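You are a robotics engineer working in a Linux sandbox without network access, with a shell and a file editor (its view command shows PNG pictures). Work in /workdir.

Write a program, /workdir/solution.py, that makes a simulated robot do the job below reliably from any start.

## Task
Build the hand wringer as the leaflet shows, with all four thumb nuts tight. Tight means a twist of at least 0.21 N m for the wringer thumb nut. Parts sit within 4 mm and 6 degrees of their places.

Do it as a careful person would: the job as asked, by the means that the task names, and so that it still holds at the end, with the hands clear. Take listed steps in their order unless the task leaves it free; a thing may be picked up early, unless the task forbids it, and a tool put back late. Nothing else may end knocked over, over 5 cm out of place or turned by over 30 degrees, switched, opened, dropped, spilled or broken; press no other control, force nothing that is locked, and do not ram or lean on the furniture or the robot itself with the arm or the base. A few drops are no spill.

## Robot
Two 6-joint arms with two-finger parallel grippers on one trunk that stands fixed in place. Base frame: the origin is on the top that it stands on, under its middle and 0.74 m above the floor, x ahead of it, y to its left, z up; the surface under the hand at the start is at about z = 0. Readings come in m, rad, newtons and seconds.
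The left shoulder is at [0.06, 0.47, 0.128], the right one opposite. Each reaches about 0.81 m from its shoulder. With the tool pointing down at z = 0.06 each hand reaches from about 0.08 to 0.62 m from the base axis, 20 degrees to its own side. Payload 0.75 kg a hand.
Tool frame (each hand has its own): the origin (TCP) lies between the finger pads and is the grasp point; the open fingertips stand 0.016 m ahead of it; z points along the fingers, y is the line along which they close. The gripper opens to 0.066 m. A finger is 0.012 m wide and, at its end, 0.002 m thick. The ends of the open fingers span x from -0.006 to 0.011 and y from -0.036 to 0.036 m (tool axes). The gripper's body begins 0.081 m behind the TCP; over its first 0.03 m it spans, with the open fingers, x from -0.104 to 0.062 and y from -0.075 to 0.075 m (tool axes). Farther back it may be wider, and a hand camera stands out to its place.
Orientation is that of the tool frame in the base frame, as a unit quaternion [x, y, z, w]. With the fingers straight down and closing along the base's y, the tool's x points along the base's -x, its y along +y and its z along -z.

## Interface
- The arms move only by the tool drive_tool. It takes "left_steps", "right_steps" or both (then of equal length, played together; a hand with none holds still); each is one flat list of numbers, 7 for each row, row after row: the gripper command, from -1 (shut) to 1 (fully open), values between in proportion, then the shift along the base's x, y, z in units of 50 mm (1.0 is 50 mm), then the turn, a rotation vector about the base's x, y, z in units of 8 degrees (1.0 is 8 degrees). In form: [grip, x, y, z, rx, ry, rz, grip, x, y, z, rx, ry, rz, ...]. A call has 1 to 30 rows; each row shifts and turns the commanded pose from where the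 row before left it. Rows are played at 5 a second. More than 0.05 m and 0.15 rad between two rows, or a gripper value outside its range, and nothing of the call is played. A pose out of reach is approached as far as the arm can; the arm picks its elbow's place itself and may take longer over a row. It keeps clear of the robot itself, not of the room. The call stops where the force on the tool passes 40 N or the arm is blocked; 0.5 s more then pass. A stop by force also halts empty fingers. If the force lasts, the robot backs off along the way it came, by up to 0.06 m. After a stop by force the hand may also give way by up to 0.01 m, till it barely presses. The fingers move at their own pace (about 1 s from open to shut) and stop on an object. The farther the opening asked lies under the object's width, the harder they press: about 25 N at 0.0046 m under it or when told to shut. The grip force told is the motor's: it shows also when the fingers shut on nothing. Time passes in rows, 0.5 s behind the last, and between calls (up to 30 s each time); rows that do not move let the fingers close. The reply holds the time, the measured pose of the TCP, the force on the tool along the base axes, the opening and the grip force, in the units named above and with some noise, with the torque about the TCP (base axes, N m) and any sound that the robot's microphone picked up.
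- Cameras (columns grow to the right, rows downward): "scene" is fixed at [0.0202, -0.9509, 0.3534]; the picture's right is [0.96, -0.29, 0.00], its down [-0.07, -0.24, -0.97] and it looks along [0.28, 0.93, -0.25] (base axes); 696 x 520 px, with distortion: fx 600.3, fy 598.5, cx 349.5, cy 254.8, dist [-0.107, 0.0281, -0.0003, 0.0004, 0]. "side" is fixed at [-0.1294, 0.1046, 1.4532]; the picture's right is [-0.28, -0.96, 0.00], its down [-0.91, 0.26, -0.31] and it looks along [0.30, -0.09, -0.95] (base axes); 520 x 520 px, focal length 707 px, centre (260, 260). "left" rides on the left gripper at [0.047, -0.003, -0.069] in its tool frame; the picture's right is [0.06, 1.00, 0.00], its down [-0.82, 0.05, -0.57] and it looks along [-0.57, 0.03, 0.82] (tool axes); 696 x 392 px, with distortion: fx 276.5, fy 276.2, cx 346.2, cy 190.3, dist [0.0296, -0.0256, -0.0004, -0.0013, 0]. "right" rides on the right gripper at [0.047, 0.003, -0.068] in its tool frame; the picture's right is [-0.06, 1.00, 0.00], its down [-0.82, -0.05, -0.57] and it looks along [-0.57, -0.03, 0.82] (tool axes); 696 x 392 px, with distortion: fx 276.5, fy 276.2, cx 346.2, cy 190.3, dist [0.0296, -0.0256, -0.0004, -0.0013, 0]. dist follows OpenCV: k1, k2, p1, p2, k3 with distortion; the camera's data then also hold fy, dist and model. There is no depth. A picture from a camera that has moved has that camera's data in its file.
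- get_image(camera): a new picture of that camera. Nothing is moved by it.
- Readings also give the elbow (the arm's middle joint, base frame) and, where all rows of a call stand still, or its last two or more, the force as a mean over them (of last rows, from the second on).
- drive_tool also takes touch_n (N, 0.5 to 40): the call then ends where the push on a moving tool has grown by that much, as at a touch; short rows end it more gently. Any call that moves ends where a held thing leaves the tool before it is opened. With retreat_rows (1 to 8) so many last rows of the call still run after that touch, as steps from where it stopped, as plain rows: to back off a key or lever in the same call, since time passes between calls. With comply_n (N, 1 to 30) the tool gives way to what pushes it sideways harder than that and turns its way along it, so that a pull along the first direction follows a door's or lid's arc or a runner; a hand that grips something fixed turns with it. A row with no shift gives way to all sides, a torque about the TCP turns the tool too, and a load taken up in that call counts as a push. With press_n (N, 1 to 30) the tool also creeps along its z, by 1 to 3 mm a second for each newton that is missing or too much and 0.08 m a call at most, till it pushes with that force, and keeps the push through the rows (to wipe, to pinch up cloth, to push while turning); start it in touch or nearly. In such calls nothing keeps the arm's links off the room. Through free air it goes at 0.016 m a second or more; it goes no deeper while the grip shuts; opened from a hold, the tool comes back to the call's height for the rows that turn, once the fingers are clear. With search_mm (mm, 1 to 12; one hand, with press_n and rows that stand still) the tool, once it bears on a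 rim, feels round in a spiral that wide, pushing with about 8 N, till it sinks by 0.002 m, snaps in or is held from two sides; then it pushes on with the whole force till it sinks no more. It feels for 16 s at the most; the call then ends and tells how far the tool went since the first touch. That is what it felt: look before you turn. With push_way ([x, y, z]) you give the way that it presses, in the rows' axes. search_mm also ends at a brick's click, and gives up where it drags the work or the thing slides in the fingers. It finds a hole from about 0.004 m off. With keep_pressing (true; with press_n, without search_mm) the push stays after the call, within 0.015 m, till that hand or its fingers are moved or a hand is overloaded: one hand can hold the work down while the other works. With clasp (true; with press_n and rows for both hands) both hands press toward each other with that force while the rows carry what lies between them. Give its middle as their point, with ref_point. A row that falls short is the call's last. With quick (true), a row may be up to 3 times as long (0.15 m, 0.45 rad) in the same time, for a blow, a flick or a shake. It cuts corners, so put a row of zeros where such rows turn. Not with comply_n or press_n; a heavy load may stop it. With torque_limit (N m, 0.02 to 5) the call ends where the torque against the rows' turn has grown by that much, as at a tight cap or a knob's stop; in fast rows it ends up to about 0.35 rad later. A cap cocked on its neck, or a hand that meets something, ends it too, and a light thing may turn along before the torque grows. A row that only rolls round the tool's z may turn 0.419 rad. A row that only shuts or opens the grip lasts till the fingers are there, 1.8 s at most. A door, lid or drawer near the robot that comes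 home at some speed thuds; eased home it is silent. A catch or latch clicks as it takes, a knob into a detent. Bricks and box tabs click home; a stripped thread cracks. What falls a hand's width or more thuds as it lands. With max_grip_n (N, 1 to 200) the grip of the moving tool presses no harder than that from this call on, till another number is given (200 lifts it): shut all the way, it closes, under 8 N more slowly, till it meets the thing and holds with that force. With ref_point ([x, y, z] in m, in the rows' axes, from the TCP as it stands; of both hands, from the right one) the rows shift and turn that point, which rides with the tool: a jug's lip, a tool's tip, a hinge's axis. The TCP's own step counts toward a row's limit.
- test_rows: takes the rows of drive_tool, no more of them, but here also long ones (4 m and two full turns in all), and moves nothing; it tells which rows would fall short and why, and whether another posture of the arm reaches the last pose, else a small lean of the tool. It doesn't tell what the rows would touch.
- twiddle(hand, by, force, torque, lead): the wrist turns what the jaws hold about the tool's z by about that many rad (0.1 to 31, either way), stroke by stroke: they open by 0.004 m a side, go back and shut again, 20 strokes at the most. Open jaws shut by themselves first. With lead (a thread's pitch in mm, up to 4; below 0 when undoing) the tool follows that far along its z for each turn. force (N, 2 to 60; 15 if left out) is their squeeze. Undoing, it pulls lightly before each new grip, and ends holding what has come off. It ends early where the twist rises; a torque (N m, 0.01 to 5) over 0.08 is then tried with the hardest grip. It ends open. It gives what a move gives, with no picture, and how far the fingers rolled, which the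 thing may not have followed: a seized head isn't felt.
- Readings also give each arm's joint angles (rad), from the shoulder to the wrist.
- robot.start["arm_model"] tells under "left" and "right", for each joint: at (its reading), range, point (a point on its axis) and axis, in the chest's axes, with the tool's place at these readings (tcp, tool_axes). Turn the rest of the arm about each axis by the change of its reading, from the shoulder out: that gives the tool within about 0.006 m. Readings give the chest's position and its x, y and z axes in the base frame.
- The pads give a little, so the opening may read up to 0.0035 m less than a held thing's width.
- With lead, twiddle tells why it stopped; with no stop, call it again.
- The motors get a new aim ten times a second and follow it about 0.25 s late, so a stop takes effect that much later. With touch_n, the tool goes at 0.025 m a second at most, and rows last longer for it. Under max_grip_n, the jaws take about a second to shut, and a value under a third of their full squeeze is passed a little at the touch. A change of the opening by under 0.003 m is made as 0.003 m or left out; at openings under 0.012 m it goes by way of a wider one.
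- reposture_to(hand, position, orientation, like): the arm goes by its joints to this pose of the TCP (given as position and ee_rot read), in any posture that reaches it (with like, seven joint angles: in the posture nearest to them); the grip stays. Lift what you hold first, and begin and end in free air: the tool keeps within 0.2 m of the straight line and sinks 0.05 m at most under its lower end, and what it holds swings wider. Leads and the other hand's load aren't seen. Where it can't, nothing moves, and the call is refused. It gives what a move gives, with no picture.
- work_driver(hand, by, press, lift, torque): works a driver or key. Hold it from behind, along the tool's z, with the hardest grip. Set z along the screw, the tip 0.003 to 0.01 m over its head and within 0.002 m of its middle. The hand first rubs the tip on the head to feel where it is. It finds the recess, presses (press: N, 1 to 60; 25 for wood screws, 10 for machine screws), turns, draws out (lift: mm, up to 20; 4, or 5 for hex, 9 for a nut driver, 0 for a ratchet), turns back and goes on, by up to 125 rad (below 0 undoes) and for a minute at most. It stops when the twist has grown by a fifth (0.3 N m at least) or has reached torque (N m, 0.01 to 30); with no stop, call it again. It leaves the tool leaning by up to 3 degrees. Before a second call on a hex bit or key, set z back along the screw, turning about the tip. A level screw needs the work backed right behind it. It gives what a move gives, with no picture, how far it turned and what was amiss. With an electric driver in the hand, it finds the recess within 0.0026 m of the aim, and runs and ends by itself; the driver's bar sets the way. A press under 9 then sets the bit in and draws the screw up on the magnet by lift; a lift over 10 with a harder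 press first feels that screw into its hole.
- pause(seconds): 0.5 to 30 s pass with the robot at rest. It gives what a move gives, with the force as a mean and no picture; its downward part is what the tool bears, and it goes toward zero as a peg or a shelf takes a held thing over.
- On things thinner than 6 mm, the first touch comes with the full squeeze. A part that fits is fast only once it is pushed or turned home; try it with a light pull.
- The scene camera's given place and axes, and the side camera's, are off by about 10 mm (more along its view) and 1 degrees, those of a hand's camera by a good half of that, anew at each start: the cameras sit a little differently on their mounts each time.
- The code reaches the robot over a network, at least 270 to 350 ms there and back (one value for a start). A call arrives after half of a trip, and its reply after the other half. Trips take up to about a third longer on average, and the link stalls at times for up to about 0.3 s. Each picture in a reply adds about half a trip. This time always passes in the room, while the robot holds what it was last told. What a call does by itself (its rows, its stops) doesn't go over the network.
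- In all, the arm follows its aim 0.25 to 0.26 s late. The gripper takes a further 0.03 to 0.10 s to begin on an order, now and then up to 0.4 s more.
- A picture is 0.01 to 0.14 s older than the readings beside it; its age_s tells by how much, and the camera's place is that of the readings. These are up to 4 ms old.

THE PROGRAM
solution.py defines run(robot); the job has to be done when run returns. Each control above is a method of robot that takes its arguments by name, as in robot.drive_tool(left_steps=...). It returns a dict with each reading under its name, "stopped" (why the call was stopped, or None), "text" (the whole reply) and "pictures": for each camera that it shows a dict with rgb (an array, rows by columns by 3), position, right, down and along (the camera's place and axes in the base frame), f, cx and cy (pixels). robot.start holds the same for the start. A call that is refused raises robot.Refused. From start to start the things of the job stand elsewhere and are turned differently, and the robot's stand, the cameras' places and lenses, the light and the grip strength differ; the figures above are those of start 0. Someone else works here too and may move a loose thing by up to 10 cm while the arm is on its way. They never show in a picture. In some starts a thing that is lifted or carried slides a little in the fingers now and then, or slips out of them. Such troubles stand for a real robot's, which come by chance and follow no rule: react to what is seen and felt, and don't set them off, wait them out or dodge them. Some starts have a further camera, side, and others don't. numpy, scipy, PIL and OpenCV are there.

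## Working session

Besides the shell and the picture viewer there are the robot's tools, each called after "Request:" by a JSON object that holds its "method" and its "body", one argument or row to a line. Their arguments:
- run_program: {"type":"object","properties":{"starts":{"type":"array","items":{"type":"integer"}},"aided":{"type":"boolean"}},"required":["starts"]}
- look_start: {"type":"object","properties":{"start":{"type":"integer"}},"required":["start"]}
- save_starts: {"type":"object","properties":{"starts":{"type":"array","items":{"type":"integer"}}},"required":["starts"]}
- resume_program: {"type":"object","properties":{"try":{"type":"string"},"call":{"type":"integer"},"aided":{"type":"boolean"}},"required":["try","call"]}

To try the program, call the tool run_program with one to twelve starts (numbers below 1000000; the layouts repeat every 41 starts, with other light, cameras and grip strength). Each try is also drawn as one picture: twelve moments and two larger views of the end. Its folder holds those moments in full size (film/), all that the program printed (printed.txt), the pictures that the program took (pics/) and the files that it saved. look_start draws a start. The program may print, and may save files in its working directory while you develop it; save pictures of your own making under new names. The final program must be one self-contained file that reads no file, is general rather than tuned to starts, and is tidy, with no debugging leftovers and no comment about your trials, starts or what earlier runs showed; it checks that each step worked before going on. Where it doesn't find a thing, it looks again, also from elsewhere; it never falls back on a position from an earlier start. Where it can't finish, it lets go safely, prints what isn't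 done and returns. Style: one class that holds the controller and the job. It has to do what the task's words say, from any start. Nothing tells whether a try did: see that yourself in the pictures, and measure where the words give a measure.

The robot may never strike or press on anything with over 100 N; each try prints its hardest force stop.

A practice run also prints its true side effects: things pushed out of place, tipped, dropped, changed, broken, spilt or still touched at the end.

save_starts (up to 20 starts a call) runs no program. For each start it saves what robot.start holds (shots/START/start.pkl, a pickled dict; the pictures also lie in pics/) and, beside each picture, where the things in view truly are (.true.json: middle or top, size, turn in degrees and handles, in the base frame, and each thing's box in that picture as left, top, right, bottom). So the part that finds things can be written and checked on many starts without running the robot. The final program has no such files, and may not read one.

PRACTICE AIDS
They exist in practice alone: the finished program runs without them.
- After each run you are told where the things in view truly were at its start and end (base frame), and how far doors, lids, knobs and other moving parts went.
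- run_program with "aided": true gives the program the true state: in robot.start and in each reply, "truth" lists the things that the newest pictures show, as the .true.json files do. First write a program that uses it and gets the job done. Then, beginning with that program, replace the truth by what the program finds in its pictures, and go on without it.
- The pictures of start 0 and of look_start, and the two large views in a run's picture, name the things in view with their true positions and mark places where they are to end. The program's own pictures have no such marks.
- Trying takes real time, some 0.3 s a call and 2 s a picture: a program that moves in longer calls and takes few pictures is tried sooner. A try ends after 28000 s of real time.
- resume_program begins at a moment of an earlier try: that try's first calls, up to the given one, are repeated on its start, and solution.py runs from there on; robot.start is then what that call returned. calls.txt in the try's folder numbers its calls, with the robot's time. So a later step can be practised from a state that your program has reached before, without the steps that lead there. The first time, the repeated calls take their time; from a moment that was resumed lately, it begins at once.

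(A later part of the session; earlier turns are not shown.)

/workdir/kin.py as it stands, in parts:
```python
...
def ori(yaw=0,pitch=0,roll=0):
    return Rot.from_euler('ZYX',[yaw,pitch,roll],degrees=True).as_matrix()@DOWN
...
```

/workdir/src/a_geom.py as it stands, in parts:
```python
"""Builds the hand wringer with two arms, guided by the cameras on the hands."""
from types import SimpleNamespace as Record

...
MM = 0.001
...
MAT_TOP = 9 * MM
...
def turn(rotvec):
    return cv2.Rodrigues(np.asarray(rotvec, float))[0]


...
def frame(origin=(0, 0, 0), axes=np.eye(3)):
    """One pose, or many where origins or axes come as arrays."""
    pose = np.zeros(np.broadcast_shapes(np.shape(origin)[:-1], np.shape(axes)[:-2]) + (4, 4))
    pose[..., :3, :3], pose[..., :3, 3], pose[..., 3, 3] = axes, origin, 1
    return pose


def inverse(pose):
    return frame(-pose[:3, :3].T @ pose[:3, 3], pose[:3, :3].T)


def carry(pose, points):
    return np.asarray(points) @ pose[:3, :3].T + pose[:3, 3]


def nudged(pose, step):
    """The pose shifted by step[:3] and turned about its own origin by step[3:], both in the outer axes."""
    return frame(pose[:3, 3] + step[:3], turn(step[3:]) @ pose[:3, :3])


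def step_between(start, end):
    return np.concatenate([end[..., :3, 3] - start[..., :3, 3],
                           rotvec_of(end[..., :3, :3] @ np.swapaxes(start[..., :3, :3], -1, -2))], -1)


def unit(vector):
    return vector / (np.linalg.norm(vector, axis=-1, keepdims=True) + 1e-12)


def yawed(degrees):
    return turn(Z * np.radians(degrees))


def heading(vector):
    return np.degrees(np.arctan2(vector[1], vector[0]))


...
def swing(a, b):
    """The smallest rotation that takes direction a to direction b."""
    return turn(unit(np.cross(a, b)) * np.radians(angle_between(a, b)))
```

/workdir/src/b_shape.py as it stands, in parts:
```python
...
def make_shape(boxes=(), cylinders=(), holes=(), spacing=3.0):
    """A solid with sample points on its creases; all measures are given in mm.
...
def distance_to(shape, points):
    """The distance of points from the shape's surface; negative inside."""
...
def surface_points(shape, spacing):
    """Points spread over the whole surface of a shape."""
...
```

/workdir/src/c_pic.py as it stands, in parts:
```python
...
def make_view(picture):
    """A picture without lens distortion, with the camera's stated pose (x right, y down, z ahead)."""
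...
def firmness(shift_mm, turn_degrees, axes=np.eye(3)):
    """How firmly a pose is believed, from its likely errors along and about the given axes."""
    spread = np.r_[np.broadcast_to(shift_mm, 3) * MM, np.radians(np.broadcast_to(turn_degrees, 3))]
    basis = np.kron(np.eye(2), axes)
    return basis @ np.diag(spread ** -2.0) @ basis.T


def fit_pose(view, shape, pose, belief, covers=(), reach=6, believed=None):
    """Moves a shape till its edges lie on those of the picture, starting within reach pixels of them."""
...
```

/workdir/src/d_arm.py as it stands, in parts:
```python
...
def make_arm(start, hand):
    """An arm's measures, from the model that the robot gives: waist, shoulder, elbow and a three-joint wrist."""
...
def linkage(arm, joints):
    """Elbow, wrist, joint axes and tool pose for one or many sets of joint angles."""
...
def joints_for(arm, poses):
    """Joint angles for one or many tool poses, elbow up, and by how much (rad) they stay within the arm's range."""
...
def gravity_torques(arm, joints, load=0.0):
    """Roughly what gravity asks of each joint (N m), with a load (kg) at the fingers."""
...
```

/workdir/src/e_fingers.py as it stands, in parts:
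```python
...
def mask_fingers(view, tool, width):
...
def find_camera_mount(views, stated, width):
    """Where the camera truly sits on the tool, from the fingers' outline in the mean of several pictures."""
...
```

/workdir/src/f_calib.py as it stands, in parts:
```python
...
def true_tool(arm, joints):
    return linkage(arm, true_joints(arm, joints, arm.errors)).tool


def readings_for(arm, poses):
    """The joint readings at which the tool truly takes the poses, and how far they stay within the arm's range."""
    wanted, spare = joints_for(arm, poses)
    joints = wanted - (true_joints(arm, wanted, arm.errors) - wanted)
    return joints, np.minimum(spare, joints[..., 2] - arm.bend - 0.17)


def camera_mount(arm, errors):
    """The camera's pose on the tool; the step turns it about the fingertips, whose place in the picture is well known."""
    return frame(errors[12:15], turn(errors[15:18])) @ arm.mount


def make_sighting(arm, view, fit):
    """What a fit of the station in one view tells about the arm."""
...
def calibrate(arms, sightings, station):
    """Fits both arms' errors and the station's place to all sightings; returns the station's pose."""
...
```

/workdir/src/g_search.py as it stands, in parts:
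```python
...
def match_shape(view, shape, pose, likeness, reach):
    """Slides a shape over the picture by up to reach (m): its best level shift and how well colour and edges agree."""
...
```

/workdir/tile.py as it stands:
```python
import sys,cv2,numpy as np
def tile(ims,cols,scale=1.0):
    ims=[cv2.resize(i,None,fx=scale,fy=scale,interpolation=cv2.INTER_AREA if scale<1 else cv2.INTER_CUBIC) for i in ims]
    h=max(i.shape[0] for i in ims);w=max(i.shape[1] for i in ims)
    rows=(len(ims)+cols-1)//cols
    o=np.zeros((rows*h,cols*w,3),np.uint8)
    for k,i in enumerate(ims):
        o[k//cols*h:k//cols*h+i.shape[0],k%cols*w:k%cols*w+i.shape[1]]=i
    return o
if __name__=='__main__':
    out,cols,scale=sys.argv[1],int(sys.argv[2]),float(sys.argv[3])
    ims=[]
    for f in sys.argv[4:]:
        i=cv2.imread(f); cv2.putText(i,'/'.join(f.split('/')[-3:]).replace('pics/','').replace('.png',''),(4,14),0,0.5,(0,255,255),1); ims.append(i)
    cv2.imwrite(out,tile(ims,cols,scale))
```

View /workdir/v/a.png

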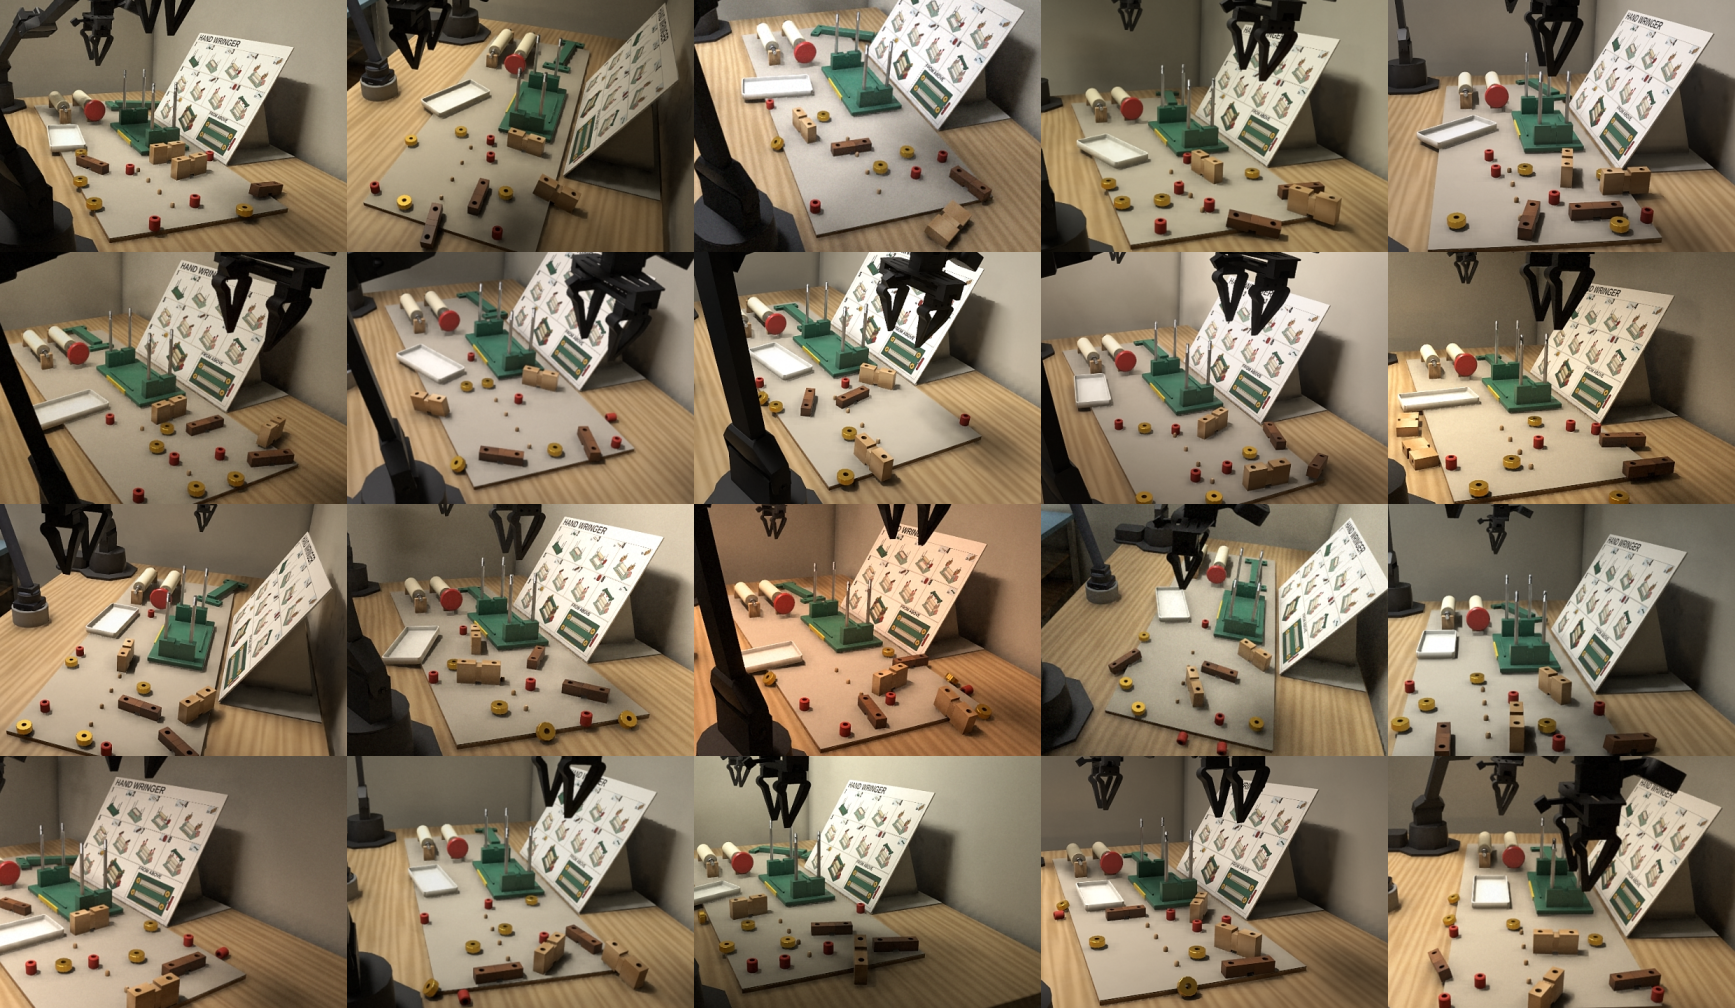

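```bash
cd /workdir; cat > src/h_parts.py <<'E'
# ---------------------------------------------------------------- the wringer and its parts (mm)
# The station's frame lies on the mat under the middle of the wringer's base: x to the rear, y along the rollers.

ROD_X, ROD_Y, ROD_TOP = 28.0, 98.4, 166.4
ROD_PLACES = [(x, y) for y in (ROD_Y, -ROD_Y) for x in (ROD_X, -ROD_X)]
PLATE_TOP, PEDESTAL_TOP = 14.6, 55.8
PAD = np.array([3, 0, 9]) * MM
FULL_OPENING = 66 * MM


def bearing_block(y, bottom, top, lower_notch, upper_notch):
    return [(-40, -5.8, y - 10, y + 10, bottom, top), (5.8, 40, y - 10, y + 10, bottom, top),
            (-5.8, 5.8, y - 10, y + 10, bottom + lower_notch, top - upper_notch)]


def bores(places, levels, radius=4.75):
    return [((x, y, level), 2, radius) for x, y in places for level in levels]


STATION = make_shape(
    [(-60, 60, -121.3, 121.3, 0, PLATE_TOP), (-63.8, -60, -50.2, 50.2, 5.5, PLATE_TOP),
     (-47.3, -44.9, -59.8, 59.8, PLATE_TOP, 17.2), (44.9, 47.3, -59.8, 59.8, PLATE_TOP, 17.2),
     *bearing_block(ROD_Y, PLATE_TOP, PEDESTAL_TOP, 0, 5.6), *bearing_block(-ROD_Y, PLATE_TOP, PEDESTAL_TOP, 0, 5.6)],
    [((x, y, (PEDESTAL_TOP + 165) / 2), 2, 3.9, 165 - PEDESTAL_TOP) for x, y in ROD_PLACES],
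    bores(ROD_PLACES, [145.3], 3.9) + bores(ROD_PLACES, [ROD_TOP], 2.95), spacing=5)
MAT = make_shape([(-235, 100, -430, 430, -9, 0)], spacing=10)
FIXTURES = make_shape([(x - 17, x + 17, y - 7, y + 7, 0, 44) for x in (-180, -100) for y in (198, 382)],
                      [((-100, -200 - 55 * k, 4), 2, 4, 8) for k in range(4)], spacing=4)
LEAFLET = make_shape([(0, 5, -215, 215, 0, 310)], spacing=30)
LEAFLET_POSE = frame((0.105, 0, -MAT_TOP), turn(Y * np.radians(29.5)))
ROBOT_FEET = make_shape([], [((0, 0, 250), 2, 60, 500), ((60, 470, 70), 2, 90, 140), ((60, -470, 70), 2, 90, 140)], spacing=30)
UNSEEN_CLUTTER = make_shape([(150, 700, -600, 600, 185, 195), (580, 590, -600, 600, 195, 330)], spacing=50)

FINGER = [(-3, 11.5, 0, 4, 10, 16), (-6, 12.5, 0, 7.5, 3, 10), (-9, 14, 0, 12, -7, 3), (-14, 17, 1, 18, -20, -7),
          (-21, 22, 3, 23, -36, -20), (-27, 27, 4, 27, -79, -36)]
PALM = make_shape([(-23, 23, -76, 76, -102, -79), (23, 64, -14, 14, -102, -80), (40, 64, -14, 14, -80, -66),
                   (-112, -23, -27, 27, -150, -100), (-35, 35, -35, 35, -220, -102)], spacing=50)


@cache
def fingers_at(width_mm):
    return make_shape([(x0, x1, *sorted((side * (y0 + width_mm / 2), side * (y1 + width_mm / 2))), z0, z1)
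                       for x0, x1, y0, y1, z0, z1 in FINGER for side in (-1, 1)], spacing=50)


def spins(axis, count, flip=None):
    """Turns about an axis in equal steps; with flip, each also after a half turn about that second axis."""
    turns = [turn(axis * 2 * np.pi * k / count) for k in range(count)]
    return frame(axes=np.array(turns + ([] if flip is None else [each @ turn(flip * np.pi) for each in turns])))


def grasps_about(closing, approach, width, points, pitches, shallower=(0,), cost=0.0):
    """Grasps across a width: pads on one of the points (or short of it), the approach pitched about the closing line."""
    found = []
    for point, pitch, short, side in product(np.array(points, float), pitches, shallower, (1, -1)):
        z = turn(closing * np.radians(pitch)) @ approach
        axes = np.c_[np.cross(side * closing, z), side * closing, z]
        found.append(Record(pose=frame((point - short * z) * MM - axes @ PAD, axes), width=width * MM,
                            cost=cost + 0.1 * short + np.linalg.norm(point - points[0]) / 40))
    return found


def make_kind(name, shape, colour, symmetries, grasps, places, way_in, squeeze=25.0, rests=(Z,)):
    """A kind of part. Its rests are the directions in it that may point up as it lies; its way in leads to its places."""
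    return Record(name=name, shape=shape, colour=colour, symmetries=symmetries, grasps=grasps, squeeze=squeeze,
                  places=frame(np.array(places) * MM), way_in=np.array(way_in) * MM,
                  rests=[swing(up, Z) if up @ Z > -0.5 else turn(X * np.pi) for up in rests])


def over_rods(bottom):
    return [(0, 0, ROD_TOP - bottom + 16), (0, 0, ROD_TOP - bottom + 4)]


NEAR_UPRIGHT = (0, 7.5, -7.5, 15, -15, 22.5, -22.5, 30, -30, 37.5, -37.5, 45, -45)
ALL_ROUND = NEAR_UPRIGHT + tuple(range(60, 301, 15))
ROLLER = [((0, 0, 0), 1, 20, 150), ((0, 0, 0), 1, 9, 174)]
BLOCK_BORES = [(-ROD_X, 0), (ROD_X, 0)]

PAN = make_kind(
    'drip pan',
    make_shape([(-42.5, 42.5, -86, 86, -8.5, -6.5), (-42.5, -39.5, -86, 86, -6.5, 8.5), (39.5, 42.5, -86, 86, -6.5, 8.5),
                (-39.5, 39.5, -86, -83, -6.5, 8.5), (-39.5, 39.5, 83, 86, -6.5, 8.5)], spacing=4),
    'white', spins(Z, 2), grasps_about(X, -Z, 3, [(41, y, 4) for y in (0, 15, -15, 30, -30)], NEAR_UPRIGHT),
    [(0, 0, PLATE_TOP + 8.5)], [(-125, 0, 55), (0, 0, 55), (0, 0, 45)])
DRIVE_ROLLER = make_kind(
    'drive roller', make_shape([], ROLLER + [((0, -10, 0), 1, 5, 244), ((0, -133, 0), 1, 31, 10)], spacing=4),
    'cream', spins(Y, 24), grasps_about(X, -Z, 40, [(0, -15, -2), (0, 0, -2)], NEAR_UPRIGHT),
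    [(0, 0, 55.2)], [(0, 0, 132), (0, 0, 12)])
TALL_BLOCK = make_kind(
    'tall bearing block', make_shape(bearing_block(0, -20.5, 20.5, 5.5, 5.5), [], bores(BLOCK_BORES, (-20.5, 20.5))),
    'tan', spins(Z, 2, X),
    grasps_about(Y, -Z, 20, [(0, 0, 0), (14, 0, 0), (-14, 0, 0)], NEAR_UPRIGHT + (60, -60, 75, -75, 90), (4, 8, 12))
    + grasps_about(Z, -Y, 41, [(15, 0, 0), (-15, 0, 0)], NEAR_UPRIGHT + (60, -60, 75, -75, 90), (0, 4), 0.5),
    [(0, y, 76.3) for y in (ROD_Y, -ROD_Y)], over_rods(PEDESTAL_TOP), rests=(Z, X, Y))
PRESSURE_ROLLER = make_kind(
    'pressure roller', make_shape([], ROLLER + [((0, 0, 0), 1, 5, 224)], spacing=4),
    'cream', spins(Y, 24, Z), grasps_about(X, -Z, 40, [(0, 0, -2)], NEAR_UPRIGHT),
    [(0, 0, 96.3)], [(0, 0, 91), (0, 0, 12)])
SHORT_BLOCK = make_kind(
    'short bearing block', make_shape(bearing_block(0, -10, 10, 5.5, 0), [], bores(BLOCK_BORES, (-10, 10))),
    'brown', spins(Z, 2),
    grasps_about(Y, -Z, 20, [(0, 0, 0), (14, 0, 0), (-14, 0, 0)], ALL_ROUND, (1, 4, 7))
    + grasps_about(Z, -Y, 20, [(15, 0, 0), (-15, 0, 0)], range(0, 360, 15), (1, 4), 0.5),
    [(0, y, 106.8) for y in (ROD_Y, -ROD_Y)], over_rods(96.8), rests=(Z, X, Y, -Z))
BUFFER = make_kind(
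    'rubber buffer', make_shape([], [((0, 0, 0), 2, 9, 20)], bores([(0, 0)], (-10, 10)), spacing=2.5),
    'red', spins(Z, 24, X), grasps_about(Y, -Z, 18, [(0, 0, 0)], NEAR_UPRIGHT + (60, -60, 75, -75, 90), (1, 3, 5)),
    [(x, y, 126.8) for x, y in ROD_PLACES], over_rods(116.8), squeeze=12.0, rests=(Z, X))
YOKE = make_kind(
    'yoke', make_shape([(-40, 40, 87, 111, -10, 2), (-40, 40, -111, -87, -10, 2), (-14, 14, -90, 90, -9, 10)], [],
                       bores(ROD_PLACES, (-10, 2)), spacing=4),
    'green', spins(Z, 2), grasps_about(X, -Z, 28, [(0, 0, 0), (0, 12, 0), (0, -12, 0)], NEAR_UPRIGHT, (1, 4)),
    [(0, 0, 146.8)], over_rods(136.8))
NUT = make_kind(
    'thumb nut', make_shape([], [((0, 0, 2.25), 2, 13.6, 10.5), ((0, 0, -5.25), 2, 8, 4.5)],
                            bores([(0, 0)], (-7.5, 7.5), 4.3), spacing=2.5),
    'brass', spins(Z, 24), grasps_about(Y, -Z, 27.5, [(0, 0, 2)], ALL_ROUND, (0, 2, 4)),
    [(x, y, 156.3) for x, y in ROD_PLACES], over_rods(148.8), rests=(Z, X, -Z))
LEAFLET_ORDER = (PAN, DRIVE_ROLLER, TALL_BLOCK, PRESSURE_ROLLER, SHORT_BLOCK, BUFFER, YOKE, NUT)


E
cat > src/i_room.py <<'E'
# ---------------------------------------------------------------- keeping clear of things

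AMPLE = 15 * MM


def probes_of(shape):
    if not hasattr(shape, 'probes'):
        shape.probes = surface_points(shape, min(max(1.3 * shape.spacing, 4 * MM), 16 * MM)).astype(np.float32)
    return shape.probes


def make_room(things, station):
    """What a hand must not touch: points on all the things, and the table with its mat."""
    points = [carry(each.pose, probes_of(each.shape)) for each in things]
    return Record(points=np.concatenate(points).astype(np.float32), from_base=inverse(station))


def hand_bodies(width, held=None):
    """The solids that ride on a tool, with their poses on it."""
    fingers = fingers_at(int(round(width / MM)))
    return [Record(shape=fingers, pose=frame()), Record(shape=PALM, pose=frame())] + ([held] if held else [])


def height_over_ground(room, points):
    return np.minimum(points[..., 2], distance_to(MAT, carry(room.from_base, points)))


def clearance(room, bodies, tool):
    """The smallest gap, up to an ample one, between the room and the bodies at this pose of the tool."""
    least = AMPLE
    for body in bodies:
        pose, shape = tool @ body.pose, body.shape
        points = carry(inverse(pose).astype(np.float32), room.points)
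        for axis in (2, 0, 1):
            points = points[abs(2 * points[:, axis] - shape.low[axis] - shape.high[axis])
                            < shape.high[axis] - shape.low[axis] + 2 * least]
        if len(points):
            least = min(least, distance_to(shape, points).min())
        least = min(least, height_over_ground(room, carry(pose, shape.corners)).min())
    return least


def line_between(start, end, spacing):
    """Poses along a straight way, the start left out; a turn counts as its arc at 0.15 m."""
    step = step_between(start, end)
    count = max(1, int(np.ceil(max(np.linalg.norm(step[:3]), 0.15 * np.linalg.norm(step[3:])) / spacing)))
    return np.array([nudged(start, step * (k + 1) / count) for k in range(count)])


def joint_line(arm, start, end, spacing):
    """Joint angles along a straight way in joint space, the start left out, with about this spacing of the tool."""
    tools = linkage(arm, np.linspace(start, end, 9)).tool
    steps = step_between(tools[:-1], tools[1:])
    longest = max(np.linalg.norm(steps[:, :3], axis=1).max(), 0.25 * np.linalg.norm(steps[:, 3:], axis=1).max())
    return np.linspace(start, end, max(1, int(np.ceil(8 * longest / spacing))) + 1)[1:]


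def find_route(room, arm, bodies, start, goal):
    """Corners in joint space of a free way to the goal, lifting the hand as little as needed; None if there is none."""
    ends = true_tool(arm, np.array([start, goal]))
    gaps = np.array([clearance(room, bodies, each) for each in ends])

    @cache
    def is_free(a, b):
        for tool in true_tool(arm, joint_line(arm, np.array(a), np.array(b), 14 * MM)):
            away = np.linalg.norm(ends[:, :3, 3] - tool[:3, 3], axis=1)
            if clearance(room, bodies, tool) < min(AMPLE, *(gaps + 0.2 * away)) - 1.5 * MM:
                return False
        return True

    def lifted(joints, by):
        return np.clip(joints + by * np.array([0, -1, 0, 0, 1, 0]), arm.limits[:, 0] + 0.1, arm.limits[:, 1] - 0.1)

    lifts = sorted(product((0, 0.12, 0.25, 0.42, 0.6), repeat=2), key=sum)
    detours = [(lifted(start, a) if a else start, lifted(goal, b) if b else goal) for a, b in lifts]
    scatter = np.random.default_rng(0).normal(0, (0.15, 0.1, 0.15, 0.1, 0.1, 0.1), (60, 2, 6))
    detours += [(lifted(start + a, 0.3), lifted(goal + b, 0.3)) for a, b in scatter]
    for first, second in detours:
        corners = [tuple(each) for each in (start, first, second, goal)]
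        if joints_for(arm, linkage(arm, np.array(corners[1:3])).tool)[1].min() > -0.05:
            if all(corners[k] == corners[k + 1] or is_free(corners[k], corners[k + 1]) for k in (0, 2, 1)):
                return [np.array(b) for a, b in zip(corners, corners[1:]) if a != b]
    return None


E
python - <<'E'
p='src/a_geom.py'; s=open(p).read()
s=s.replace("from types import","from functools import cache\nfrom itertools import islice, product\nfrom types import")
open(p,'w').write(s)
E
python - <<'E'
import time; t=time.time()
from vis import *
print(time.time()-t)
for k in LEAFLET_ORDER: print(k.name,len(k.grasps),len(k.symmetries),len(probes_of(k.shape)),len(k.shape.points))
for s in (STATION,MAT,FIXTURES,LEAFLET,ROBOT_FEET,UNSEEN_CLUTTER,PALM): print(len(probes_of(s)))
from kin import ori
B=frame((.427,0,.009))
room=make_room([Record(shape=STATION,pose=B),Record(shape=FIXTURES,pose=B),Record(shape=LEAFLET,pose=B@LEAFLET_POSE),Record(shape=ROBOT_FEET,pose=frame())],B)
t=time.time()
for i in range(100): c=clearance(room,hand_bodies(.03),frame((.427,-.098,.1),ori()))
print(c,(time.time()-t)*10,'ms')
E
```

```text
0.9751148223876953
drip pan 130 2 2092 546
drive roller 52 24 1591 206
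tall bearing block 468 4 960 324
pressure roller 26 48 1186 126
short bearing block 732 2 560 260
rubber buffer 108 48 168 78
yoke 156 2 1254 544
thumb nut 180 24 290 140
3598
3672
1036
1176
2438
6992
472
0.005119556892123511 1.9299054145812988 ms
```

```bash
cd /workdir; cat > src/j_plan.py <<'E'
# ---------------------------------------------------------------- choosing grasps and places to look from

PICK_BACK, PLACE_BACK, LIFT = 55 * MM, 30 * MM, 35 * MM
PICK_GAP, PLACE_GAP = 6 * MM, 3 * MM


def shifted(poses, offset):
    return frame(poses[..., :3, 3] + offset, poses[..., :3, :3])


def backed_off(tools, distance):
    return shifted(tools, -distance * tools[..., :3, 2])


def posture_costs(arm, tools, way, back):
    """How awkward tool poses are, along with the way to them and back from them; infinite where out of reach."""
    costs = np.full(tools.shape[:-2], np.inf)
    steep = tools[..., 2, 2] < -0.48
    tools = tools[steep]
    joints, spare = readings_for(arm, tools)
    for each in [backed_off(tools, back)] + [shifted(tools, offset) for offset in way]:
        other, other_spare = readings_for(arm, each)
        spare = np.where(abs(other - joints).max(-1) < 1.5, np.minimum(spare, other_spare), -1)
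    looking_down = -tools[:, 2, :3] @ arm.mount[:3, 2]
    costs[steep] = np.where(spare > 0, 2.0 * (1 + tools[:, 2, 2]) + 0.6 * (1 - looking_down)
                            + 12 * np.maximum(0.35 - spare, 0) ** 2 + 0.02 * joints[:, 5] ** 2, np.inf)
    return costs


def crowding(room, tool, width, way, back):
    """How tight it gets for the hand at a pose, on its way there and on its way back; infinite where it would touch."""
    corners = [tool] + [shifted(tool, offset) for offset in way[::-1]]
    path = [tool[None], line_between(tool, backed_off(tool, back), 16 * MM)]
    bodies, least = hand_bodies(width), AMPLE
    for each in np.concatenate(path + [line_between(a, b, 28 * MM) for a, b in zip(corners, corners[1:])]):
        least = min(least, clearance(room, bodies, each))
        if least < 1.2 * MM:
            return np.inf
    return 1.2 * max(0, 1 - least / (5 * MM)) ** 2


def cheapest(estimates, cost_of, tries):
    """The least cost and its index, where no cost is under its estimate; options with good estimates are tried first."""
    best = (np.inf, 0)
    for index in np.argsort(estimates)[:tries]:
        if estimates[index] + 0.1 >= best[0]:
            break
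        best = min(best, (cost_of(index), index))
    return best


def make_approach(arm, room, poses, grasps, way, back, gap, extra=0.0):
    """The ways to bring the hand to a part at one of some poses: an estimate for each grasp, and the best for one."""
    tools = poses @ np.array([each.pose for each in grasps])[:, None]
    estimates = posture_costs(arm, tools, way, back) + extra

    @cache
    def best_with(g):
        width = grasps[g].width + 2 * gap
        return cheapest(estimates[g], lambda k: estimates[g, k] + crowding(room, tools[g, k], width, way, back), 16)

    return Record(tools=tools, estimates=estimates.min(1), best_with=best_with)


def plan_transfer(arm, kind, pose, pick_room, place_room, goal):
    """The best grasp for one hand to take a part from its pose to one of a goal's poses; None if there is none."""
    grasps = goal.grasps
    pick = make_approach(arm, pick_room, pose @ kind.symmetries, grasps, [LIFT * Z], PICK_BACK, PICK_GAP)
    grasps_left = [each for each, estimate in zip(grasps, pick.estimates) if estimate < np.inf]
    if not grasps_left:
        return None
    index = np.flatnonzero(pick.estimates < np.inf)
    place = make_approach(arm, place_room, goal.poses, grasps_left, goal.way, PLACE_BACK, PLACE_GAP, goal.costs)
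    own = np.array([each.cost for each in grasps_left])

    def cost_of(g):
        picking = pick.best_with(index[g])[0]
        return picking if picking == np.inf else own[g] + picking + place.best_with(g)[0]

    cost, g = cheapest(own + pick.estimates[index] + place.estimates, cost_of, 250)
    if cost == np.inf:
        return None
    tool = pick.tools[index[g], pick.best_with(index[g])[1]]
    return Record(cost=cost, arm=arm, goal=goal, grasp=inverse(pose) @ tool, width=grasps_left[g].width,
                  target=goal.poses[place.best_with(g)[1]] @ grasps_left[g].pose @ inverse(tool) @ pose)


LOOKING_AXES = np.array([turn(np.radians(tilt) * yawed(azimuth) @ X) @ yawed(roll) @ np.diag([-1.0, 1, -1])
                         for tilt in (0, 15, 30, 45, 58) for azimuth in range(0, 360 if tilt else 1, 22)
                         for roll in range(0, 360, 30)])


def viewpoints(arm, point, distance, direction):
    """Joint angles that aim the hand at a point from a distance, those first whose camera looks along the direction."""
    tools = backed_off(frame(point, LOOKING_AXES), distance)
    joints, spare = readings_for(arm, tools)
    astray = np.linalg.norm(unit(point - (tools @ arm.mount)[:, :3, 3]) - unit(direction), axis=1)
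    costs = (4 * astray) ** 2 + 0.35 * np.linalg.norm(joints - arm.joints, axis=1) + 12 * np.maximum(0.3 - spare, 0) ** 2
    return [joints[k] for k in np.argsort(costs) if spare[k] > 0]


E
cat > src/y_job.py <<'E'
# ---------------------------------------------------------------- the job

FRICTION = np.array([5, 2, 7, 2.3, 2, 4.5]) * 1e-3
LOAD_FRICTION = np.array([0, 1.7, 0, 0, 0, 0]) * 1e-3
SAG = np.array([0, 3, 3, 12, 12, 0]) * 1e-3
FREE_PACE, CARRY_PACE, NEAR_PACE, TOUCH_PACE = 36 * MM, 24 * MM, 10 * MM, 3 * MM


class Setback(Exception):
    """A step did not work out and has to be done again."""


class Wringer:
    def __init__(self, robot):
        self.robot = robot
        self.arms = [make_arm(robot.start, hand) for hand in ('left', 'right')]
        self.station, self.sightings, self.parts = None, [], []
        self.read(robot.start)
        for arm in self.arms:
            arm.stated = arm.mount = inverse(arm.read) @ make_view(robot.start['pictures'][arm.hand]).pose
            arm.errors, arm.drag, arm.held, arm.opening = np.zeros(18), np.zeros(6), None, FULL_OPENING
            arm.command, arm.is_unsure = self.command_for(arm, arm.joints), True
            arm.home = joints_for(arm, frame((0.26, 0.43 * arm.side, 0.3), np.diag([-1.0, 1, -1])))[0]

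    # ------------------------------------------------------------ driving the arms

    def read(self, reply):
        for arm in self.arms:
            arm.read = frame(reply[arm.hand + '_position'], Rotation.from_quat(reply[arm.hand + '_ee_rot']).as_matrix())
            arm.joints, arm.width = joints_for(arm, arm.read)[0], reply[arm.hand + '_width']
        return reply

    @staticmethod
    def command_for(arm, joints):
        """The pose to command so that the soft joints come to rest at these angles, given the way they last moved."""
        torques = gravity_torques(arm, joints, arm.held.part.kind.mass if arm.held else 0)
        return linkage(arm, joints + arm.drag * (FRICTION + LOAD_FRICTION * abs(torques)) - SAG * torques).tool

    def drive(self, arm, rows, **options):
        grip = 2 * min(arm.opening / FULL_OPENING, 1) - 1
        steps = [float(value) for row in rows for value in (grip, *row[:3] / 0.05, *np.degrees(row[3:]) / 8)]
        return self.read(self.robot.drive_tool(**{arm.hand + '_steps': steps}, **options))

    def follow(self, arm, path, trust=0.5, **options):
        """Drives along joint angles, a row each. What is then missing corrects the belief about the command by trust."""
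        rows, before = [], arm.joints
        for joints in path:
            arm.drag, before = np.clip(arm.drag + (joints - before) / 0.002, -1, 1), joints
            aim = self.command_for(arm, joints)
            step, arm.command = step_between(arm.command, aim), aim
            count = int(max(np.linalg.norm(step[:3]) / 0.048, np.linalg.norm(step[3:]) / 0.14)) + 1
            rows += [step / count] * count
        rows.append(np.zeros(6))
        for first in range(0, len(rows), 30):
            reply = self.drive(arm, rows[first:first + 30], **options)
            if reply['stopped']:
                arm.command, arm.is_unsure = self.command_for(arm, arm.joints), True
                raise Setback(f'the {arm.hand} arm was stopped: {reply["stopped"]}')
        if trust:
            missing = step_between(arm.command, self.command_for(arm, arm.joints))
            arm.command, arm.is_unsure = nudged(arm.command, missing * (1 if arm.is_unsure else trust)), False

    def tool(self, arm):
        return true_tool(arm, arm.joints)

    def glide(self, arm, pose, pace=NEAR_PACE, trust=0.5, **options):
        """Moves the tool along a straight line."""
        path, spare = readings_for(arm, line_between(self.tool(arm), pose, pace))
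        if spare.min() < -0.06 or abs(np.diff(np.r_[[arm.joints], path], axis=0)).max() > 0.8:
            raise Setback(f'a straight way is out of the {arm.hand} arm\'s reach')
        self.follow(arm, path, trust, **options)

    def settle(self, arm, pose, run_up, tolerance=0.5 * MM):
        """Brings the tool exactly to a pose: by the same short run of all joints, till friction is allowed for."""
        target = readings_for(arm, pose)[0]
        run = target - readings_for(arm, shifted(pose, run_up))[0]
        start = target - np.where(run < 0, -1, 1) * np.maximum(abs(run), 0.007)
        for _ in range(4):
            self.follow(arm, [*joint_line(arm, arm.joints, start, NEAR_PACE), start,
                              *joint_line(arm, start, target, 5 * MM)], trust=0.9)
            missing = step_between(self.tool(arm), pose)
            if np.linalg.norm(missing[:2]) < tolerance and np.linalg.norm(missing[2:] * (1, 0.2, 0.2, 0.2)) < 2 * MM:
                break

    def room(self, arm, without=None):
        """What this arm has to keep clear of."""
        other = self.arms[arm is self.arms[0]]
        things = [Record(shape=ROBOT_FEET, pose=frame())]
        things += [Record(shape=body.shape, pose=self.tool(other) @ body.pose) for body in hand_bodies(other.width)]
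        if self.station is None:
            return make_room(things + [Record(shape=UNSEEN_CLUTTER, pose=frame())], frame())
        things += [Record(shape=shape, pose=self.station @ pose)
                   for shape, pose in ((STATION, frame()), (FIXTURES, frame()), (LEAFLET, LEAFLET_POSE))]
        things += [each for each in self.parts if each is not without and not (arm.held and arm.held.part is each)]
        return make_room(things, self.station)

    def travel(self, arm, goals):
        """Moves through free air to the first of some sets of joint angles that there is a way to."""
        room, bodies = self.room(arm), hand_bodies(arm.width, arm.held)
        if len(goals) > 1:
            goals = islice((each for each in goals if clearance(room, bodies, true_tool(arm, each)) >= AMPLE), 3)
        for goal in goals:
            route = find_route(room, arm, bodies, arm.joints, goal)
            if route is not None:
                pace = CARRY_PACE if arm.held else FREE_PACE
                return self.follow(arm, [joints for start, end in zip([arm.joints] + route, route)
                                         for joints in joint_line(arm, start, end, pace)])
        raise Setback(f'there is no free way for the {arm.hand} arm')

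    def make_way_for(self, arm):
        other = self.arms[arm is self.arms[0]]
        if abs(other.joints - other.home)[:3].max() > 0.1:
            self.travel(other, [other.home])

    def set_opening(self, arm, opening, **options):
        arm.opening = opening
        self.drive(arm, [np.zeros(6)] * 2, **options)

    # ------------------------------------------------------------ looking

    def snap(self, arm):
        view = make_view(self.robot.get_image(camera=arm.hand)['pictures'][arm.hand])
        view.arm, view.joints = arm, joints_for(arm, view.pose @ inverse(arm.stated))[0]
        view.width = arm.width
        return self.located(view)

    @staticmethod
    def located(view):
        """The view, with its camera where the arm's calibration puts it and without the fingers."""
        tool = true_tool(view.arm, view.joints)
        view.pose = tool @ camera_mount(view.arm, view.arm.errors)
        mask_fingers(view, tool, view.width)
        return view

    def look_at(self, arm, point, distance, direction=-Z):
        self.travel(arm, viewpoints(arm, np.array(point), distance, np.array(direction, float)))
        return self.snap(arm)

    def find_station(self):
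        arm = self.arms[1]
        self.make_way_for(arm)
        for x, y in product((0.4, 0.28), (0, -0.15, 0.15)):
            view = self.look_at(arm, (x, y, 0.05), 0.26, (0, 0.5, -1))
            pose, score = search_station(view, frame((x, y, MAT_TOP)), 0.2)
            if score > 0.6:
                return pose
        raise Setback('the base of the wringer is nowhere to be seen')

    def calibrate_hands(self):
        """Finds the station, and from it how the hands and their cameras truly lie."""
        station, views = self.find_station(), []
        for arm in self.arms[::-1]:
            self.make_way_for(arm)
            own = [self.look_at(arm, station[:3, 3] + (0, y * arm.side, 0.07), distance, (ahead, -across * arm.side, -1))
                   for y, distance, ahead, across in ((0, 0.26, 0, 0.5), (0.03, 0.22, 0.6, 0.2), (0.02, 0.3, 0.5, 1),
                                                      (0.06, 0.2, -0.1, 0.2), (0.04, 0.22, -0.1, 1))]
            arm.mount = find_camera_mount(own, arm.stated, FULL_OPENING)
            views += own
        fits = [fit_station(view, search_station(self.located(view), station, 0.04)[0]) for view in views]
        for _ in range(3):
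            best = {arm.hand: max(fit.support for view, fit in zip(views, fits) if view.arm is arm) for arm in self.arms}
            self.sightings = [make_sighting(view.arm, view, fit) for view, fit in zip(views, fits)
                              if fit.support > 0.85 * best[view.arm.hand]]
            station = calibrate(self.arms, self.sightings, station)
            fits = [fit_station(self.located(view), station) for view in views]
        self.station = station


E
cat > src/k_find.py <<'E'
# ---------------------------------------------------------------- finding things in pictures

def greenness(view):
    red, green, _ = view.rgb.transpose(2, 0, 1)
    return (np.clip(((green - red) / (green + red + 20) - 0.03) / 0.06, 0, 1) * view.usable).astype(np.float32)


def search_station(view, pose, reach):
    likeness = greenness(view)
    for slide, yaws in ((reach, (-10, -5, 0, 5, 10)), (0.02, (-2, 0, 2))):
        pose, score = max((match_shape(view, STATION, frame(pose[:3, 3], yawed(yaw) @ pose[:3, :3]), likeness, slide)
                           for yaw in yaws), key=lambda each: each[1])
    return pose, score


def fit_station(view, pose):
    """The best of several fits, since the base's many parallel edges can catch a single one."""
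    belief, scatter = firmness(20, 4), np.random.default_rng(0).normal(0, [4 * MM] * 3 + [0.02] * 3, (6, 6))
    best = max((fit_pose(view, STATION, pose, belief, reach=reach) for reach in (5, 16)), key=lambda fit: fit.support)
    for step in scatter:
        best = max(best, fit_pose(view, STATION, nudged(best.pose, step), belief, reach=8), key=lambda fit: fit.support)
    return best


E
sed -i 's/def make_kind(name, shape, colour, symmetries, grasps, places, way_in, squeeze=25.0, rests=(Z,)):/def make_kind(name, shape, colour, symmetries, grasps, places, way_in, squeeze=25.0, rests=(Z,), mass=0.03):/; s/grasps=grasps, squeeze=squeeze,/grasps=grasps, squeeze=squeeze, mass=mass,/' src/h_parts.py
cat > dev.py <<'E'
"""dev helpers used from a throw-away solution.py"""
from vis import *
import time,os
class Dev(Wringer):
    n=0; verbose=True
    def read(self,reply):
        self.last=reply; return super().read(reply)
    def follow(self,arm,path,trust=.5,**o):
        un=arm.is_unsure
        super().follow(arm,path,trust,**o)
        e=step_between(linkage(arm,path[-1]).tool,arm.read)
        if self.verbose: print('   %s t=%.0f rows %d err'%(arm.hand[0],self.last['t'],len(path)),(e[:3]*1e3).round(1),((arm.joints-path[-1])*1e3).round(1),arm.drag.round(1),'U'*un)
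    def snap(self,arm):
        r=self.robot.get_image(camera=arm.hand); self.truth=r.get('truth'); pic=r['pictures'][arm.hand]
        view=make_view(pic); view.arm,view.joints=arm,joints_for(arm,view.pose@inverse(arm.stated))[0]; view.width=arm.width
        self.n+=1; view.n=self.n; self.located(view)
        pickle.dump(dict(pic={k:v for k,v in pic.items()},hand=arm.hand,joints=view.joints,width=arm.width,pose=view.pose,tool=true_tool(arm,view.joints),truth=self.truth,station=self.station,
              parts=[(p.kind.name,p.pose) for p in self.parts],held=arm.held and (arm.held.part.kind.name,arm.held.pose)),open('view%03d.pkl'%self.n,'wb'))
        return view
def loadview(f):
    d=pickle.load(open(f,'rb')); v=make_view(d['pic']); v.pose=d['pose']; mask_fingers(v,d['tool'],d['width']); v.__dict__.update({k:d[k] for k in d if k not in('pic',)}); v.file=f; return v
E
cat > solution.py <<'E'
import sys; sys.path.insert(0,'/workdir')
from dev import *
def run(robot):
    w=Dev(robot); t0=time.process_time()
    w.calibrate_hands(); print('cpu',time.process_time()-t0,w.station[:3,3],heading(w.station[:,0]),len(w.sightings))
    for A in w.arms: print(A.hand,np.degrees(A.errors[:6]).round(1),(A.errors[12:15]*1e3).round(1),(step_between(A.stated,A.mount)[:3]*1e3).round(1))
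    r=[x.root@step_between(inverse(true_tool(x.arm,x.joints)@camera_mount(x.arm,x.arm.errors))@w.station,x.seen) for x in w.sightings]; print('chi',np.mean(np.square(r),1).round(1))
    T={}
    for f in glob.glob('view*.pkl'):
        for t in pickle.load(open(f,'rb'))['truth'] or []: T[t['name'],tuple(t['centre'])]=t
    for t in robot.start['truth']: T[t['name'],tuple(t['centre'])]=t
    ball=make_shape([],[((0,0,0),2,45,70)])
    w.parts=[Record(kind=PAN,shape=ball,pose=frame(t['centre'])) for t in T.values()]
    for A in w.arms:
        w.make_way_for(A)
        for x,y in ((.2,.09),(.34,.09),(.48,.27),(.34,.27),(.2,.27),(.2,.45),(.34,.45),(.48,.45))[::A.side]:
            w.look_at(A,(x,y*A.side,.02),.16)
        for t in T.values():
            c=np.array(t['centre']); big=t['size'][0]>.1
            if (A.side>0)==(big or c[1]>.02):
                for d in ((0,0,-1),(.6,0,-1),(0,-.6*A.side,-1))[:3 if big else 2]:
                    try: w.look_at(A,c,.15 if big else .09,d)
                    except Setback as e: print(t['name'],e)
E
echo ok
```

```text
ok
```

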